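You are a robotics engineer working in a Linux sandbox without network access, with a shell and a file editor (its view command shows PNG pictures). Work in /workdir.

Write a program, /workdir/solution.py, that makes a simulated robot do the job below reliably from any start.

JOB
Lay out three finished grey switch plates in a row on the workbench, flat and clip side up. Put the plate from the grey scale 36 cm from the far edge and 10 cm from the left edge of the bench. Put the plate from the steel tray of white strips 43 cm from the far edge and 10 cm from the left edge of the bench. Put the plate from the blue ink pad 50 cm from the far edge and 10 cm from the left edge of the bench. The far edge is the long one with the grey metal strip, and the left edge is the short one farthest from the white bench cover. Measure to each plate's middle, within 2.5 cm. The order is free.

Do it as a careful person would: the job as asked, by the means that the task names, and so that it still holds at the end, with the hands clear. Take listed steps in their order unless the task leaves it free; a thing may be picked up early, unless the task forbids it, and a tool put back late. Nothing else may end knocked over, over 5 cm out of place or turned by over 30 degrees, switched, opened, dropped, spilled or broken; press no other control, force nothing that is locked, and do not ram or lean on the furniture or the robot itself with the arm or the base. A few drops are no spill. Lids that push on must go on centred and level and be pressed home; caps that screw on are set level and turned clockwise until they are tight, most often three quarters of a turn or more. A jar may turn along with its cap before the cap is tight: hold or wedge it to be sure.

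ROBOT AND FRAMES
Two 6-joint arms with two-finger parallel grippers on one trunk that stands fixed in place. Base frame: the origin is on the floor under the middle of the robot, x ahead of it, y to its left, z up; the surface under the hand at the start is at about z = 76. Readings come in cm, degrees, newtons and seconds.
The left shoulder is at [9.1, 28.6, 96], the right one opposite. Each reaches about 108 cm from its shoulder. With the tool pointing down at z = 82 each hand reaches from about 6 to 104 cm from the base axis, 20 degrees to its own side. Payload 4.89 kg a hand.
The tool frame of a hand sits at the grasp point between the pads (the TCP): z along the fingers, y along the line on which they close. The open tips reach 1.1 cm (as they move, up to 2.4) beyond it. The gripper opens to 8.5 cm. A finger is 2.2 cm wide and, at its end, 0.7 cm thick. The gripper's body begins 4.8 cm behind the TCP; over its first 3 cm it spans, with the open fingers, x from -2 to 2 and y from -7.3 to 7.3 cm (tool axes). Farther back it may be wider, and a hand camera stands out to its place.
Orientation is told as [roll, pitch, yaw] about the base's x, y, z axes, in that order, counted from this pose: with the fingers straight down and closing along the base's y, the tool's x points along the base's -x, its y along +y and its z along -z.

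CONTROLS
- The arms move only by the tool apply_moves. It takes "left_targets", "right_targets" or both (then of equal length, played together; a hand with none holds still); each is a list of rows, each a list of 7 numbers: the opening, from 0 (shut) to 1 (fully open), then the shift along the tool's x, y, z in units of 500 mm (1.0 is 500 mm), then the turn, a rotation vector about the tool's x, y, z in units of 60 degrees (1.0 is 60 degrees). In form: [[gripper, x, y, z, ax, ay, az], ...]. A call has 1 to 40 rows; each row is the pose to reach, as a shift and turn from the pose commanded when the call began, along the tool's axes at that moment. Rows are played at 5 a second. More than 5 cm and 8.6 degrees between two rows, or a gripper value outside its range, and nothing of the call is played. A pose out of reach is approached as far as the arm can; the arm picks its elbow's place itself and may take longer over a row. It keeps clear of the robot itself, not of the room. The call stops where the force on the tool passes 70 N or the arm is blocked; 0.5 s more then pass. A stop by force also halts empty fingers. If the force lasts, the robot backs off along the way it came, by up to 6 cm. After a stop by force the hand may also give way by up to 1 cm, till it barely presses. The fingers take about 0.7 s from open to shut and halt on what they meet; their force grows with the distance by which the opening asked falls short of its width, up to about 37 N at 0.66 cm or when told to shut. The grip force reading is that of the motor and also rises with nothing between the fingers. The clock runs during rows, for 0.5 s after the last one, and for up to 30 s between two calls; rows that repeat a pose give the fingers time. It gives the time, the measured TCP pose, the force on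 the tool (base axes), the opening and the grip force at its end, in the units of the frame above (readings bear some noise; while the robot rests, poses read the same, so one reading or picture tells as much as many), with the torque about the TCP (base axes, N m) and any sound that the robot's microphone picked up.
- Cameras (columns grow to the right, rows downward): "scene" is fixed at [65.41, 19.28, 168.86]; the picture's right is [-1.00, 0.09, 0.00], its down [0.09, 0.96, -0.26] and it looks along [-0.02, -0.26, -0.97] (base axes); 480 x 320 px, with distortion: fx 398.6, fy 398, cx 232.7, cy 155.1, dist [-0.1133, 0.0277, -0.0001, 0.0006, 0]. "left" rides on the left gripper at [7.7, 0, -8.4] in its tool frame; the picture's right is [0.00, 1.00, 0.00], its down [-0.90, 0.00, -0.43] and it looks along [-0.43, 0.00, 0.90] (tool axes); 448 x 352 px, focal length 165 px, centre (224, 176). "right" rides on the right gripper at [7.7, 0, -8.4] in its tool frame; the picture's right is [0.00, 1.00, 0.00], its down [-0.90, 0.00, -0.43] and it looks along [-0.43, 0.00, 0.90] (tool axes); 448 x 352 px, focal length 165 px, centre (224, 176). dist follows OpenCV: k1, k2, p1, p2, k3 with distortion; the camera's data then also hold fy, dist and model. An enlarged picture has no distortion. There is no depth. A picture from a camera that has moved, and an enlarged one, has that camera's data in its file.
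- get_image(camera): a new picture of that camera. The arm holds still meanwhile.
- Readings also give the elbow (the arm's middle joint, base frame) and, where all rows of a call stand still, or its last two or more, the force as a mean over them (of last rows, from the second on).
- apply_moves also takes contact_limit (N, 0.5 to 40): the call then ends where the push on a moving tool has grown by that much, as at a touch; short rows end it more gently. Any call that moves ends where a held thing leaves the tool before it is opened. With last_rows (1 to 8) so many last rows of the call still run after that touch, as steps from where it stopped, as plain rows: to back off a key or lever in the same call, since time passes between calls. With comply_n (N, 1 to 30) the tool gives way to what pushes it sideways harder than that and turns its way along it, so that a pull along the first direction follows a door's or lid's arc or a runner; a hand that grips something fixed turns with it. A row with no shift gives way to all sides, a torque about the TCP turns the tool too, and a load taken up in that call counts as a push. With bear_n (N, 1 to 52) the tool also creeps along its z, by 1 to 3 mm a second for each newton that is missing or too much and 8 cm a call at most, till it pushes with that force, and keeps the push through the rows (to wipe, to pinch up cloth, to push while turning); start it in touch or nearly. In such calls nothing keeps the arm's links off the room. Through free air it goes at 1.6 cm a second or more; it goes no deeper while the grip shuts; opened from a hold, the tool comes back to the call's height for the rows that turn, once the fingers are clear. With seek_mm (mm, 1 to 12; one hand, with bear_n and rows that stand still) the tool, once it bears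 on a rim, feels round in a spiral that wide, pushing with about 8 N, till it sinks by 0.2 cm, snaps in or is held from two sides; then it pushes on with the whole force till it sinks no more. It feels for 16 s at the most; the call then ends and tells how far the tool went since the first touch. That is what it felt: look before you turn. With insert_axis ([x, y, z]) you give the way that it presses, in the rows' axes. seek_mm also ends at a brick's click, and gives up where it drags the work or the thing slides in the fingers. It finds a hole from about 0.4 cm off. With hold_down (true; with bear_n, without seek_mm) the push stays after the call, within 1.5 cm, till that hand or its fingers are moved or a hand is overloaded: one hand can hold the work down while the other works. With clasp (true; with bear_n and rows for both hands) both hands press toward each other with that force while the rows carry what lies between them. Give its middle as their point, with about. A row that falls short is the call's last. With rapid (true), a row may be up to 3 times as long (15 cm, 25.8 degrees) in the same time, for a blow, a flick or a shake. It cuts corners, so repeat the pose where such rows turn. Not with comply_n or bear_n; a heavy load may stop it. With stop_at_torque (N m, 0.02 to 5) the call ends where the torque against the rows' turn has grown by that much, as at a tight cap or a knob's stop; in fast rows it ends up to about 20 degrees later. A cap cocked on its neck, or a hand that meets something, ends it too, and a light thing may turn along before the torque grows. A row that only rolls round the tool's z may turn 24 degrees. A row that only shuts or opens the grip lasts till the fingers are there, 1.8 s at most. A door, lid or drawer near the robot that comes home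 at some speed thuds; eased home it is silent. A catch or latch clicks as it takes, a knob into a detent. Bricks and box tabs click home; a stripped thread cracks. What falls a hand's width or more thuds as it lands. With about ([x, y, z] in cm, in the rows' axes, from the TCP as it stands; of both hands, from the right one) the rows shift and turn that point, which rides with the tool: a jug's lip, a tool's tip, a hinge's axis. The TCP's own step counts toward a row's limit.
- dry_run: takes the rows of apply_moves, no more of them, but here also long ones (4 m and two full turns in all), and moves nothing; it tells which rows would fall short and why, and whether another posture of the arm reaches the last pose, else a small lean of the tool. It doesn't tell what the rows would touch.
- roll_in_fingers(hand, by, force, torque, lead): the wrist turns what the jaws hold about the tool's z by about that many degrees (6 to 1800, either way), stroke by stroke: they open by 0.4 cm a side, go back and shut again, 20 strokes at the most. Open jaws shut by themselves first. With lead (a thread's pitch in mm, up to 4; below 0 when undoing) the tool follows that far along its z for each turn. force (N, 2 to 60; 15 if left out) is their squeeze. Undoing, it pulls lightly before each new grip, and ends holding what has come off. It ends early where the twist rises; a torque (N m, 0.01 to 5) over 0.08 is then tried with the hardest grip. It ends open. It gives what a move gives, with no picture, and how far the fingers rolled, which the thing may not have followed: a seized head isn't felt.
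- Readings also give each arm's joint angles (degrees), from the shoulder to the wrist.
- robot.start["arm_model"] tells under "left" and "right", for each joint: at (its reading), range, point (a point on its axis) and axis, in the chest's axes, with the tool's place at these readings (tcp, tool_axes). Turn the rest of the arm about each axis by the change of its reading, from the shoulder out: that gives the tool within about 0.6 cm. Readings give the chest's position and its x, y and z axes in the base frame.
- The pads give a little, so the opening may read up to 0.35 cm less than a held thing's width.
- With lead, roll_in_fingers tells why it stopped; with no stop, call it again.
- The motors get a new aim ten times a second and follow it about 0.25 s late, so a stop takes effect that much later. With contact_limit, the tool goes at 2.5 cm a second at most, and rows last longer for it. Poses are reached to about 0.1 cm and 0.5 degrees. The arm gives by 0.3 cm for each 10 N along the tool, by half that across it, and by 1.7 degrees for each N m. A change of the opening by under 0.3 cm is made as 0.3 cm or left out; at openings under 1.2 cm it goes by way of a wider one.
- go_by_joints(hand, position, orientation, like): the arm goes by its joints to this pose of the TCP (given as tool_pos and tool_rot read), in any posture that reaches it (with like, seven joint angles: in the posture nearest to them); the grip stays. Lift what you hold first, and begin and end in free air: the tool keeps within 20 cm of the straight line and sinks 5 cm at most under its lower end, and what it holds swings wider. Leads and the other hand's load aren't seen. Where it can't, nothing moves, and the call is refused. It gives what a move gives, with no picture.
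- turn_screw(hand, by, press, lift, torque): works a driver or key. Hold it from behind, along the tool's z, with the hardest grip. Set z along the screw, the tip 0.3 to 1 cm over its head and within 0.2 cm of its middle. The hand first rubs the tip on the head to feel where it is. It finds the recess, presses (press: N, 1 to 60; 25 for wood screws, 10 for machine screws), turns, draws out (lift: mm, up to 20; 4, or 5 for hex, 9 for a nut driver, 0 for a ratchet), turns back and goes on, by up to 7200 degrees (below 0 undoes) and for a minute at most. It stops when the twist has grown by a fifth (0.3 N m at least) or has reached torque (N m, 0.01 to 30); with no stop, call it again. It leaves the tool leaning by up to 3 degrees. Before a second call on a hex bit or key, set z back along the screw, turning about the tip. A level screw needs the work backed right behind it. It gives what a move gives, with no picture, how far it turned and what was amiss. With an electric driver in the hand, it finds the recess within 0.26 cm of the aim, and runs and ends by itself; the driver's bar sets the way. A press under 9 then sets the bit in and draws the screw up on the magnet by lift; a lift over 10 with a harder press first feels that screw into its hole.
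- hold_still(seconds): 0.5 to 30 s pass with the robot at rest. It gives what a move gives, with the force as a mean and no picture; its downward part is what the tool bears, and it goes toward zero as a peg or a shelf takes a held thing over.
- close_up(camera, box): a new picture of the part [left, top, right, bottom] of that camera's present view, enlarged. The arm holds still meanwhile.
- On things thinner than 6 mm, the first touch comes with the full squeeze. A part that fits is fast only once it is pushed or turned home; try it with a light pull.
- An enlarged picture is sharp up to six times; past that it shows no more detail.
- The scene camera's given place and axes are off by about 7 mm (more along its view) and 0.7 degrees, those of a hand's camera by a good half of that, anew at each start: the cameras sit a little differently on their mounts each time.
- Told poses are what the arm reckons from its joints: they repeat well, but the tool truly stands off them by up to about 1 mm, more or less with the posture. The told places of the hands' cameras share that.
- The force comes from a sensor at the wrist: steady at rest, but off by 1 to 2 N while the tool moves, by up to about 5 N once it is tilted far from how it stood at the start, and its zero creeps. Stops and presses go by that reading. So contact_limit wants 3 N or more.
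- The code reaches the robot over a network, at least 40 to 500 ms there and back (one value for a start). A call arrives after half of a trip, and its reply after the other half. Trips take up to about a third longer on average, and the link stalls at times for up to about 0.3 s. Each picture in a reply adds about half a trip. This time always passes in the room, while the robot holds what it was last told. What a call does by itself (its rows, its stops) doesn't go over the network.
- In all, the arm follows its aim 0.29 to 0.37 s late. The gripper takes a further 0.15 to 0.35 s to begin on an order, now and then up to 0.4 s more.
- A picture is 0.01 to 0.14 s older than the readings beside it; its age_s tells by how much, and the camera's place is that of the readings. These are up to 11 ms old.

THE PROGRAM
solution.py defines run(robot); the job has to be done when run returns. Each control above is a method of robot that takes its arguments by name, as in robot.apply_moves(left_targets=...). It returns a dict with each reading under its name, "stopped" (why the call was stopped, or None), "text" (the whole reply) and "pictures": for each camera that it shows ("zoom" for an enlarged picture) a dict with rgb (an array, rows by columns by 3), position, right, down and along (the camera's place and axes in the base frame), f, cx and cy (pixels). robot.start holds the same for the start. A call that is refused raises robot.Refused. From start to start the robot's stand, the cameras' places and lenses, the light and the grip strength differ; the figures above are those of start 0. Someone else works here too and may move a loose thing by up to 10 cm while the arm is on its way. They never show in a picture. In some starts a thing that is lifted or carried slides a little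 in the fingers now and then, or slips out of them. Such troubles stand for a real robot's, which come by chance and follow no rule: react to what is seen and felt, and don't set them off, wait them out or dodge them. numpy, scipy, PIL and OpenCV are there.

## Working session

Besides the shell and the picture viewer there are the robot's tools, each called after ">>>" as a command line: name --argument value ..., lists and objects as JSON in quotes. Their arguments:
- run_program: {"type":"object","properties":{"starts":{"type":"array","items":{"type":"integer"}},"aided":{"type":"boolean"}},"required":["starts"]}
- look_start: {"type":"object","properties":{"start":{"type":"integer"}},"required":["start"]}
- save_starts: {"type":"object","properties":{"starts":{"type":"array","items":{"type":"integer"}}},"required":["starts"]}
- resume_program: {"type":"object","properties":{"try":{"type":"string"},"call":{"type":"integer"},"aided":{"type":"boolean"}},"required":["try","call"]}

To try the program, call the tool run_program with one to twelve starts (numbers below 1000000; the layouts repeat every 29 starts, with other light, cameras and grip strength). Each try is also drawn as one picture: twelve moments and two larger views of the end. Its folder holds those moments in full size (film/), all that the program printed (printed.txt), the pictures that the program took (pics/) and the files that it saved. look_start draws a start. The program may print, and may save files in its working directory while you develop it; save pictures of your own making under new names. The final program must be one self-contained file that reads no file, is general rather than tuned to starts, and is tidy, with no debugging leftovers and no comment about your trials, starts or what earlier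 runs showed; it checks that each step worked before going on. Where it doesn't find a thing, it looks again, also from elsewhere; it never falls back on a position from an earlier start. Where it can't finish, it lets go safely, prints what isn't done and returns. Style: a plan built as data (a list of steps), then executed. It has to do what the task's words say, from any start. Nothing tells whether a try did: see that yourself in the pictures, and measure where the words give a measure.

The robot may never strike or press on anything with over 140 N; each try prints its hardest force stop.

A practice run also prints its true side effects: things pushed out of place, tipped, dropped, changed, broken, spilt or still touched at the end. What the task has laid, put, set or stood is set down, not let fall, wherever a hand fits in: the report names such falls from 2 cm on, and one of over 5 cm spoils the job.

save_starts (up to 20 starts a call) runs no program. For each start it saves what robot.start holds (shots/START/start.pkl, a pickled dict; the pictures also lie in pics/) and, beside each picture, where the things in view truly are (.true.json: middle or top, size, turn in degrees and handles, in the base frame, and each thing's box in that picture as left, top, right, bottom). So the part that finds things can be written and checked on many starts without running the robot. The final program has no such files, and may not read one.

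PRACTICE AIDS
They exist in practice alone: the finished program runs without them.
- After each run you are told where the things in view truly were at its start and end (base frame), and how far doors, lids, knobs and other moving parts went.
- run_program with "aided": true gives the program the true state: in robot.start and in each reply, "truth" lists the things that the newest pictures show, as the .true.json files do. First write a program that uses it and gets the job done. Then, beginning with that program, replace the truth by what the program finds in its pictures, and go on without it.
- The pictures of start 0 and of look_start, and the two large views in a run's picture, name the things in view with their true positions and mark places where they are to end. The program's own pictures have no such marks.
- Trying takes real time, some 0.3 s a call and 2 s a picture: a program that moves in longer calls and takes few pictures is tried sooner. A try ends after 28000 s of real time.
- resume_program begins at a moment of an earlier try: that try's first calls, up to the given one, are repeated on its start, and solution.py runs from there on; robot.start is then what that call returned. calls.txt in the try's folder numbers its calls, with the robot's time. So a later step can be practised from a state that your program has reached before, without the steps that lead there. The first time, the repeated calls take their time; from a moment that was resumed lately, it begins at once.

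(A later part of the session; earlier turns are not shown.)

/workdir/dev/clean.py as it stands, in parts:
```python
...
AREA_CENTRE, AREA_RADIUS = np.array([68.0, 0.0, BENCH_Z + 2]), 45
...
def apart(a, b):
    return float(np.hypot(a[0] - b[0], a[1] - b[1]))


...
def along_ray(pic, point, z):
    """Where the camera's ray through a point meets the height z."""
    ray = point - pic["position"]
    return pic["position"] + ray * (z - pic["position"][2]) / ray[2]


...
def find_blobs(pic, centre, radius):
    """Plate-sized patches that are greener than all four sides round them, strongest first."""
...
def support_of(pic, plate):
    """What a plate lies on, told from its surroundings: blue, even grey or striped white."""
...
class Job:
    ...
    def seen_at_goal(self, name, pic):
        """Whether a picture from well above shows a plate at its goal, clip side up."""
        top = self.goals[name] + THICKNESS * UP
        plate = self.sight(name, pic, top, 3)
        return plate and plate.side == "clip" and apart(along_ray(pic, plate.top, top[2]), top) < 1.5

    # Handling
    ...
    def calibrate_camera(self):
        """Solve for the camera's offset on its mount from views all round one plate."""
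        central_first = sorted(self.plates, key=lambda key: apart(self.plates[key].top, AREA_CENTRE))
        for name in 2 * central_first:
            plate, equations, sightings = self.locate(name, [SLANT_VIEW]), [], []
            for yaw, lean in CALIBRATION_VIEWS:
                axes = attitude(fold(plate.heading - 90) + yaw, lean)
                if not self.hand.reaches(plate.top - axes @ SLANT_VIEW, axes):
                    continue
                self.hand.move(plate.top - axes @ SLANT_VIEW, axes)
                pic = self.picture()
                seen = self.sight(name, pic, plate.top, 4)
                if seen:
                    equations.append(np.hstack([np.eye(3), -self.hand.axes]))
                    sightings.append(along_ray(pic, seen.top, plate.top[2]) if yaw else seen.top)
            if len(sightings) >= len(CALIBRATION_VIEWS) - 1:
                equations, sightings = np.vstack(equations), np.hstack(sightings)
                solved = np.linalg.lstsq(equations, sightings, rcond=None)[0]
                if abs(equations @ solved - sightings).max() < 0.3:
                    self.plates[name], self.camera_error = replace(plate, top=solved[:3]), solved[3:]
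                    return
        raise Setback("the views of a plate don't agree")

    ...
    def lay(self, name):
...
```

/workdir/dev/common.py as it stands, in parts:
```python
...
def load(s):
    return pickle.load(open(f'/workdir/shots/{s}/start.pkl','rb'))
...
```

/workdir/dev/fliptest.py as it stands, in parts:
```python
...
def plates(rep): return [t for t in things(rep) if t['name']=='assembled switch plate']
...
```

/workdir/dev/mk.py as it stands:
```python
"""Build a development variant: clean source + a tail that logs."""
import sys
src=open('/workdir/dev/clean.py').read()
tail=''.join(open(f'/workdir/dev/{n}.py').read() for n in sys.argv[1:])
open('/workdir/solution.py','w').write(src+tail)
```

```bash
cd /workdir && ls shots/0 shots/0/pics; head -c 700 shots/0/pics/*scene*.true.json; echo; for r in runs/01[3678]_*; do echo -n "$r: "; awk '{print $4}' $r/calls.txt | head -8 | tr '\n' ' '; echo; done
```

```text
shots/0:
pics
start.pkl

shots/0/pics:
000_left.json
000_left.png
000_left.true.json
000_right.json
000_right.png
000_right.true.json
000_scene.json
000_scene.png
000_scene.true.json
{"time_s": 0.0, "things": [{"name": "assembled switch plate", "centre": [91.2, 10.0, 78.0], "size": [3.7, 1.7, 0.5], "yaw": 90.0, "tilt": 0, "foot_top_z": [77.8, 78.3], "box": [117, 218, 124, 235]}, {"name": "workbench", "top": [80.0, -73.0, 76.0], "size": [186.0, 50.0], "yaw": 90.0}, {"name": "assembled switch plate", "centre": [69.6, -3.0, 77.6], "size": [3.7, 1.7, 0.5], "yaw": 90.0, "tilt": 0, "foot_top_z": [77.4, 77.9], "box": [206, 156, 214, 172]}, {"name": "assembled switch plate", "centre": [41.0, 5.0, 77.8], "size": [3.7, 1.7, 0.5], "yaw": 90.0, "tilt": 0, "foot_top_z": [77.6, 78.1], "box": [330, 178, 340, 195]}, {"name": "white plastic strip", "centre":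 [48.8, 2.8, 77.0], "size": [1
runs/013_start0: get_image close_up close_up close_up apply_moves dry_run apply_moves get_image 
runs/013_start10: get_image close_up close_up close_up apply_moves dry_run apply_moves get_image 
runs/013_start11: get_image close_up close_up close_up apply_moves dry_run apply_moves get_image 
runs/013_start7: get_image close_up close_up close_up apply_moves dry_run apply_moves get_image 
runs/013_start8: get_image close_up close_up close_up apply_moves dry_run apply_moves get_image 
runs/013_start9: get_image close_up close_up close_up apply_moves dry_run apply_moves get_image 
runs/016_start21: get_image close_up close_up close_up apply_moves dry_run apply_moves get_image 
runs/016_start22: get_image close_up close_up close_up apply_moves dry_run apply_moves get_image 
runs/016_start23: get_image close_up close_up close_up apply_moves dry_run apply_moves get_image 
runs/016_start24: get_image close_up close_up close_up apply_moves dry_run apply_moves get_image 
runs/016_start25: get_image close_up close_up close_up apply_moves dry_run apply_moves get_image 
runs/016_start26: get_image close_up close_up close_up apply_moves dry_run apply_moves get_image 
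runs/017_start27: get_image close_up close_up close_up apply_moves dry_run apply_moves get_image 
runs/017_start28: get_image close_up close_up close_up apply_moves dry_run apply_moves get_image 
runs/017_start29: get_image close_up close_up close_up apply_moves dry_run apply_moves get_image 
runs/017_start30: get_image close_up close_up close_up apply_moves dry_run apply_moves get_image 
runs/018_start21: get_image close_up close_up close_up apply_moves dry_run apply_moves get_image 
runs/018_start31: get_image close_up close_up close_up apply_moves dry_run apply_moves get_image 
runs/018_start32: get_image close_up close_up close_up apply_moves dry_run apply_moves get_image 
runs/018_start33: get_image close_up close_up close_up apply_moves dry_run apply_moves get_image 
runs/018_start34: get_image close_up close_up close_up apply_moves dry_run apply_moves get_image 
runs/018_start35: get_image close_up close_up close_up apply_moves dry_run apply_moves get_image 
```

>>> save_starts --starts '[5001,5002,5003,5004,5005,5006,5007,5008,5009,5010,5011,5012,5013,5014,5015,5016,5017,5018,5019,5020]'

```text
shots/5001: start.pkl, pics/000_scene.true.json, pics/000_right.true.json, pics/000_left.true.json
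shots/5002: start.pkl, pics/000_scene.true.json, pics/000_right.true.json, pics/000_left.true.json
shots/5003: start.pkl, pics/000_scene.true.json, pics/000_right.true.json, pics/000_left.true.json
shots/5004: start.pkl, pics/000_scene.true.json, pics/000_right.true.json, pics/000_left.true.json
shots/5005: start.pkl, pics/000_scene.true.json, pics/000_right.true.json, pics/000_left.true.json
shots/5006: start.pkl, pics/000_scene.true.json, pics/000_right.true.json, pics/000_left.true.json
shots/5007: start.pkl, pics/000_scene.true.json, pics/000_right.true.json, pics/000_left.true.json
shots/5008: start.pkl, pics/000_scene.true.json, pics/000_right.true.json, pics/000_left.true.json
shots/5009: start.pkl, pics/000_scene.true.json, pics/000_right.true.json, pics/000_left.true.json
shots/5010: start.pkl, pics/000_scene.true.json, pics/000_right.true.json, pics/000_left.true.json
shots/5011: start.pkl, pics/000_scene.true.json, pics/000_right.true.json, pics/000_left.true.json
shots/5012: start.pkl, pics/000_scene.true.json, pics/000_right.true.json, pics/000_left.true.json
shots/5013: start.pkl, pics/000_scene.true.json, pics/000_right.true.json, pics/000_left.true.json
shots/5014: start.pkl, pics/000_scene.true.json, pics/000_right.true.json, pics/000_left.true.json
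shots/5015: start.pkl, pics/000_scene.true.json, pics/000_right.true.json, pics/000_left.true.json
shots/5016: start.pkl, pics/000_scene.true.json, pics/000_right.true.json, pics/000_left.true.json
shots/5017: start.pkl, pics/000_scene.true.json, pics/000_right.true.json, pics/000_left.true.json
shots/5018: start.pkl, pics/000_scene.true.json, pics/000_right.true.json, pics/000_left.true.json
shots/5019: start.pkl, pics/000_scene.true.json, pics/000_right.true.json, pics/000_left.true.json
shots/5020: start.pkl, pics/000_scene.true.json, pics/000_right.true.json, pics/000_left.true.json
```

>>> save_starts --starts '[70021,70022,70023,70024,70025,70026,70027,70028,70029,70030,70031,70032,70033,70034,70035,70036,70037,70038,70039,70040]'

```text
shots/70021: start.pkl, pics/000_scene.true.json, pics/000_right.true.json, pics/000_left.true.json
shots/70022: start.pkl, pics/000_scene.true.json, pics/000_right.true.json, pics/000_left.true.json
shots/70023: start.pkl, pics/000_scene.true.json, pics/000_right.true.json, pics/000_left.true.json
shots/70024: start.pkl, pics/000_scene.true.json, pics/000_right.true.json, pics/000_left.true.json
shots/70025: start.pkl, pics/000_scene.true.json, pics/000_right.true.json, pics/000_left.true.json
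shots/70026: start.pkl, pics/000_scene.true.json, pics/000_right.true.json, pics/000_left.true.json
shots/70027: start.pkl, pics/000_scene.true.json, pics/000_right.true.json, pics/000_left.true.json
shots/70028: start.pkl, pics/000_scene.true.json, pics/000_right.true.json, pics/000_left.true.json
shots/70029: start.pkl, pics/000_scene.true.json, pics/000_right.true.json, pics/000_left.true.json
shots/70030: start.pkl, pics/000_scene.true.json, pics/000_right.true.json, pics/000_left.true.json
shots/70031: start.pkl, pics/000_scene.true.json, pics/000_right.true.json, pics/000_left.true.json
shots/70032: start.pkl, pics/000_scene.true.json, pics/000_right.true.json, pics/000_left.true.json
shots/70033: start.pkl, pics/000_scene.true.json, pics/000_right.true.json, pics/000_left.true.json
shots/70034: start.pkl, pics/000_scene.true.json, pics/000_right.true.json, pics/000_left.true.json
shots/70035: start.pkl, pics/000_scene.true.json, pics/000_right.true.json, pics/000_left.true.json
shots/70036: start.pkl, pics/000_scene.true.json, pics/000_right.true.json, pics/000_left.true.json
shots/70037: start.pkl, pics/000_scene.true.json, pics/000_right.true.json, pics/000_left.true.json
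shots/70038: start.pkl, pics/000_scene.true.json, pics/000_right.true.json, pics/000_left.true.json
shots/70039: start.pkl, pics/000_scene.true.json, pics/000_right.true.json, pics/000_left.true.json
shots/70040: start.pkl, pics/000_scene.true.json, pics/000_right.true.json, pics/000_left.true.json
```

>>> save_starts --starts '[900041,900042,900043,900044,900045,900046,900047,900048,900049,900050,900051,900052,900053,900054,900055,900056,900057,900058,900059,900060]'

```text
shots/900041: start.pkl, pics/000_scene.true.json, pics/000_right.true.json, pics/000_left.true.json
shots/900042: start.pkl, pics/000_scene.true.json, pics/000_right.true.json, pics/000_left.true.json
shots/900043: start.pkl, pics/000_scene.true.json, pics/000_right.true.json, pics/000_left.true.json
shots/900044: start.pkl, pics/000_scene.true.json, pics/000_right.true.json, pics/000_left.true.json
shots/900045: start.pkl, pics/000_scene.true.json, pics/000_right.true.json, pics/000_left.true.json
shots/900046: start.pkl, pics/000_scene.true.json, pics/000_right.true.json, pics/000_left.true.json
shots/900047: start.pkl, pics/000_scene.true.json, pics/000_right.true.json, pics/000_left.true.json
shots/900048: start.pkl, pics/000_scene.true.json, pics/000_right.true.json, pics/000_left.true.json
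shots/900049: start.pkl, pics/000_scene.true.json, pics/000_right.true.json, pics/000_left.true.json
shots/900050: start.pkl, pics/000_scene.true.json, pics/000_right.true.json, pics/000_left.true.json
shots/900051: start.pkl, pics/000_scene.true.json, pics/000_right.true.json, pics/000_left.true.json
shots/900052: start.pkl, pics/000_scene.true.json, pics/000_right.true.json, pics/000_left.true.json
shots/900053: start.pkl, pics/000_scene.true.json, pics/000_right.true.json, pics/000_left.true.json
shots/900054: start.pkl, pics/000_scene.true.json, pics/000_right.true.json, pics/000_left.true.json
shots/900055: start.pkl, pics/000_scene.true.json, pics/000_right.true.json, pics/000_left.true.json
shots/900056: start.pkl, pics/000_scene.true.json, pics/000_right.true.json, pics/000_left.true.json
shots/900057: start.pkl, pics/000_scene.true.json, pics/000_right.true.json, pics/000_left.true.json
shots/900058: start.pkl, pics/000_scene.true.json, pics/000_right.true.json, pics/000_left.true.json
shots/900059: start.pkl, pics/000_scene.true.json, pics/000_right.true.json, pics/000_left.true.json
shots/900060: start.pkl, pics/000_scene.true.json, pics/000_right.true.json, pics/000_left.true.json
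```

```bash
cd /workdir/dev && cat > t_first.py <<'EOF'
import pickle,glob,json,numpy as np,sys
from clean import *
bad=0;n=0;lay={};plates=set();marg=[]
for d in sorted(glob.glob('/workdir/shots/*'),key=lambda s:int(s.split('/')[-1])):
    st=pickle.load(open(d+'/start.pkl','rb'))
    pic=dict(st['pictures']['scene'],camera='scene')
    for k in ('position','right','down','along'): pic[k]=np.array(pic[k])
    T=[]
    for c in ('scene','left','right'):
        T+=json.load(open(d+f'/pics/000_{c}.true.json'))['things']
    tr=sorted({tuple(t['centre']) for t in T if t['name']=='assembled switch plate'})
    lay.setdefault(tuple(tr),[]).append(d.split('/')[-1])
    got=[]
    for b in find_blobs(pic,AREA_CENTRE,AREA_RADIUS):
        nm=support_of(pic,b)
        if nm: got.append((nm,b.top))
    n+=1
    names=dict(zip(['tray','ink pad','scale'],tr))
    msg=[]
    for nm,p in names.items():
        c=[apart(t,p) for k,t in got if k==nm]
        if not c or min(c)>3.5: msg.append(f'{nm} missing')
        elif c[0]>3.5: msg.append(f'{nm} not first')
        else: marg.append(c[0])
    if msg or len(tr)!=3: bad+=1; print(d,msg,len(tr))
print(n,bad,max(marg),np.mean(marg))
for k,v in lay.items(): print(k,len(v))
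EOF
python3 t_first.py
```

```text
100 0 2.778488797889957 1.084815523751672
((41.0, 5.0, 77.8), (69.6, -3.0, 77.6), (91.2, 10.0, 78.0)) 28
((36.0, 0.0, 77.8), (64.6, -8.0, 77.6), (86.2, 5.0, 78.0)) 28
((41.0, 0.0, 77.8), (69.6, -8.0, 77.6), (91.2, 5.0, 78.0)) 44
```

```bash
cd /workdir && python3 - <<'EOF'
import glob,re,numpy as np
L=[((41,5),(69.6,-3),(91.2,10)),((36,0),(64.6,-8),(86.2,5)),((41,0),(69.6,-8),(91.2,5))]
seen=set()
for f in sorted(glob.glob('runs/*/notes.txt')):
    first={}
    for l in open(f):
        m=re.search(r'transfer\((.*?),P\(\[(.*?)\]',l)
        if m and m[1] not in first: first[m[1]]=np.array(eval(m[2]))[:2]
    if len(first)<3: print(f,'few',list(first)); continue
    err=min(max(np.linalg.norm(first[n]-p) for n,p in zip(['tray','ink pad','scale'],lay)) for lay in L)
    seen.add(f.split('start')[1].split('/')[0])
    if err>0.5: print(f,round(err,2),first)
print(len(seen))
EOF
```

```text
runs/006_start11/notes.txt few []
runs/006_start13/notes.txt few []
runs/006_start14/notes.txt few []
runs/006_start15/notes.txt few []
runs/006_start17/notes.txt few []
runs/006_start4/notes.txt few []
runs/006_start5/notes.txt few []
runs/006_start6/notes.txt few []
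runs/006_start7/notes.txt few []
runs/006_start8/notes.txt few []
runs/007_start16/notes.txt few []
runs/007_start9/notes.txt few []
runs/013_start10/notes.txt 0.6 {'scale': array([86.12,  5.06]), 'tray': array([35.94,  0.08]), 'ink pad': array([65.17, -8.18])}
31
```

```bash
cd /workdir && python3 - <<'EOF'
s=open('dev/clean.py').read()
def rep(a,b):
    global s
    assert s.count(a)==1,(s.count(a),a)
    s=s.replace(a,b)
rep('''        return plate and plate.side == "clip" and apart(along_ray(pic, plate.top, top[2]), top) < 1.5
''','''        return (plate is not None and plate.side == "clip"
                and apart(along_ray(pic, plate.top, top[2]), top) < 1.5)
''')
rep('''        central_first = sorted(self.plates, key=lambda key: apart(self.plates[key].top, AREA_CENTRE))
        for name in 2 * central_first:
''','''        names = sorted(self.plates, key=lambda key: apart(self.plates[key].top, AREA_CENTRE))
        for name in 2 * names:
''')
rep('''                    self.plates[name], self.camera_error = replace(plate, top=solved[:3]), solved[3:]
''','''                    self.plates[name] = replace(plate, top=solved[:3])
                    self.camera_error = solved[3:]
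''')
open('dev/clean.py','w').write(s)
EOF
awk 'length>100{print FILENAME": "FNR": "length}' dev/clean.py; python3 dev/mk.py; cmp dev/clean.py solution.py && python3 -m pyflakes solution.py 2>&1 | head; sed -n 549,625p solution.py
```

```text
python3.13: No module named pyflakes
        return (plate is not None and plate.side == "clip"
                and apart(along_ray(pic, plate.top, top[2]), top) < 1.5)

    # Handling

    def pick_up(self, plate, span, shift, twist, leans):
        """Grip a plate just over what it lies on and lift it. Gives the hand's yaw and lean and
        the plate's middle in the tool's frame."""
        hand, yaw = self.hand, fold(plate.heading - 90 * (span == LENGTH) + twist)
        for lean in leans:
            axes = attitude(yaw, lean)
            pads = np.array([shift - lean / 90, 0, tip_length(span)])
            above = at_height(plate.top - axes @ pads, plate.top[2] + 5)
            if hand.reaches(above, axes):
                break
        else:
            raise Setback("the plate is out of reach")
        hand.gap = LOOSE * span
        hand.move(above, axes)
        surface = max(plate.top[2] - plate.height, BENCH_Z)
        touch = hand.feel_down(surface)
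        if touch > surface + plate.height + 0.4:
            raise Setback("something is under the fingers")
        lengthening = tip_depth(axes, span) - tip_depth(axes, hand.opening)
        hand.move(at_height(above, hand.position[2] + lengthening + 0.08), axes)
        hand.set_gap(span - SQUEEZE)
        if not -0.4 < hand.opening - span < 0.2:
            raise Setback("the fingers missed the plate")
        middle = hand.axes.T @ (plate.top - plate.height / 2 * UP - hand.position) * [1, 0, 1]
        if shift:
            # Draw it clear of any rim that it reaches under; the bench has room for more.
            above -= np.sign(shift) * (1.2 if touch < BENCH_Z + 0.3 else 0.55) * axes[:, 0]
            hand.move(at_height(above, hand.position[2]), axes)
        hand.move(at_height(above, max(CARRY_Z, hand.position[2] + 1.5)), axes, step=1.5)
        return yaw, lean, middle

    def carry(self, middle, target, axes):
        """Bring the held plate's middle over a target, at the height that it has."""
        if self.hand.holding:
            self.hand.move(at_height(target - axes @ middle, self.hand.position[2]), axes, step=2.5)
        if not self.hand.holding:
            raise Setback("the plate slipped")

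    def turning_place(self, name):
        """The free goal nearest to the robot, where the hand can lean over the most."""
        others = [plate.top for key, plate in self.plates.items() if key != name]
        free = [goal for goal in self.goals.values() if all(apart(goal, top) > 5 for top in others)]
        return min(free, key=np.linalg.norm, default=self.goals[name])

    def transfer(self, name, plate, misses):
        """Move a plate to its goal or, if its clip side is not up, turn it on by one side.
        After a miss the plate is gripped in another way. True if it was lifted."""
        grips = [(span, shift, twist) for twist in TWISTS for span, shift in GRIPS
                 if plate.side != "edge" or span == LENGTH]
        target, leans, roll, lifted = self.goals[name], LEANS, 0, False
        if plate.side != "clip":
            target = self.turning_place(name)
            if not misses:
                first, last = ROLLS[plate.side]
                leans, roll = (first,), last - first
        try:
            span, shift, twist = grips[misses % len(grips)]
            yaw, lean, middle = self.pick_up(plate, span, shift, twist, leans)
            lifted = True
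            yaw += fold(self.goal_heading - plate.heading - twist)
            self.carry(middle, target, attitude(yaw, lean + roll))
            self.plates[name] = Plate(target + THICKNESS * UP, self.goal_heading)
        except Setback as setback:
            print(f"Trying again with the plate from the {name}: {setback}")
            if lifted:
                self.plates[name] = Plate(at_height(self.hand.position, BENCH_Z + 1.3), doubt=ROUGH)
        self.hand.let_go()
        return lifted

    # Steps of the plan

    def identify_plates(self):
```

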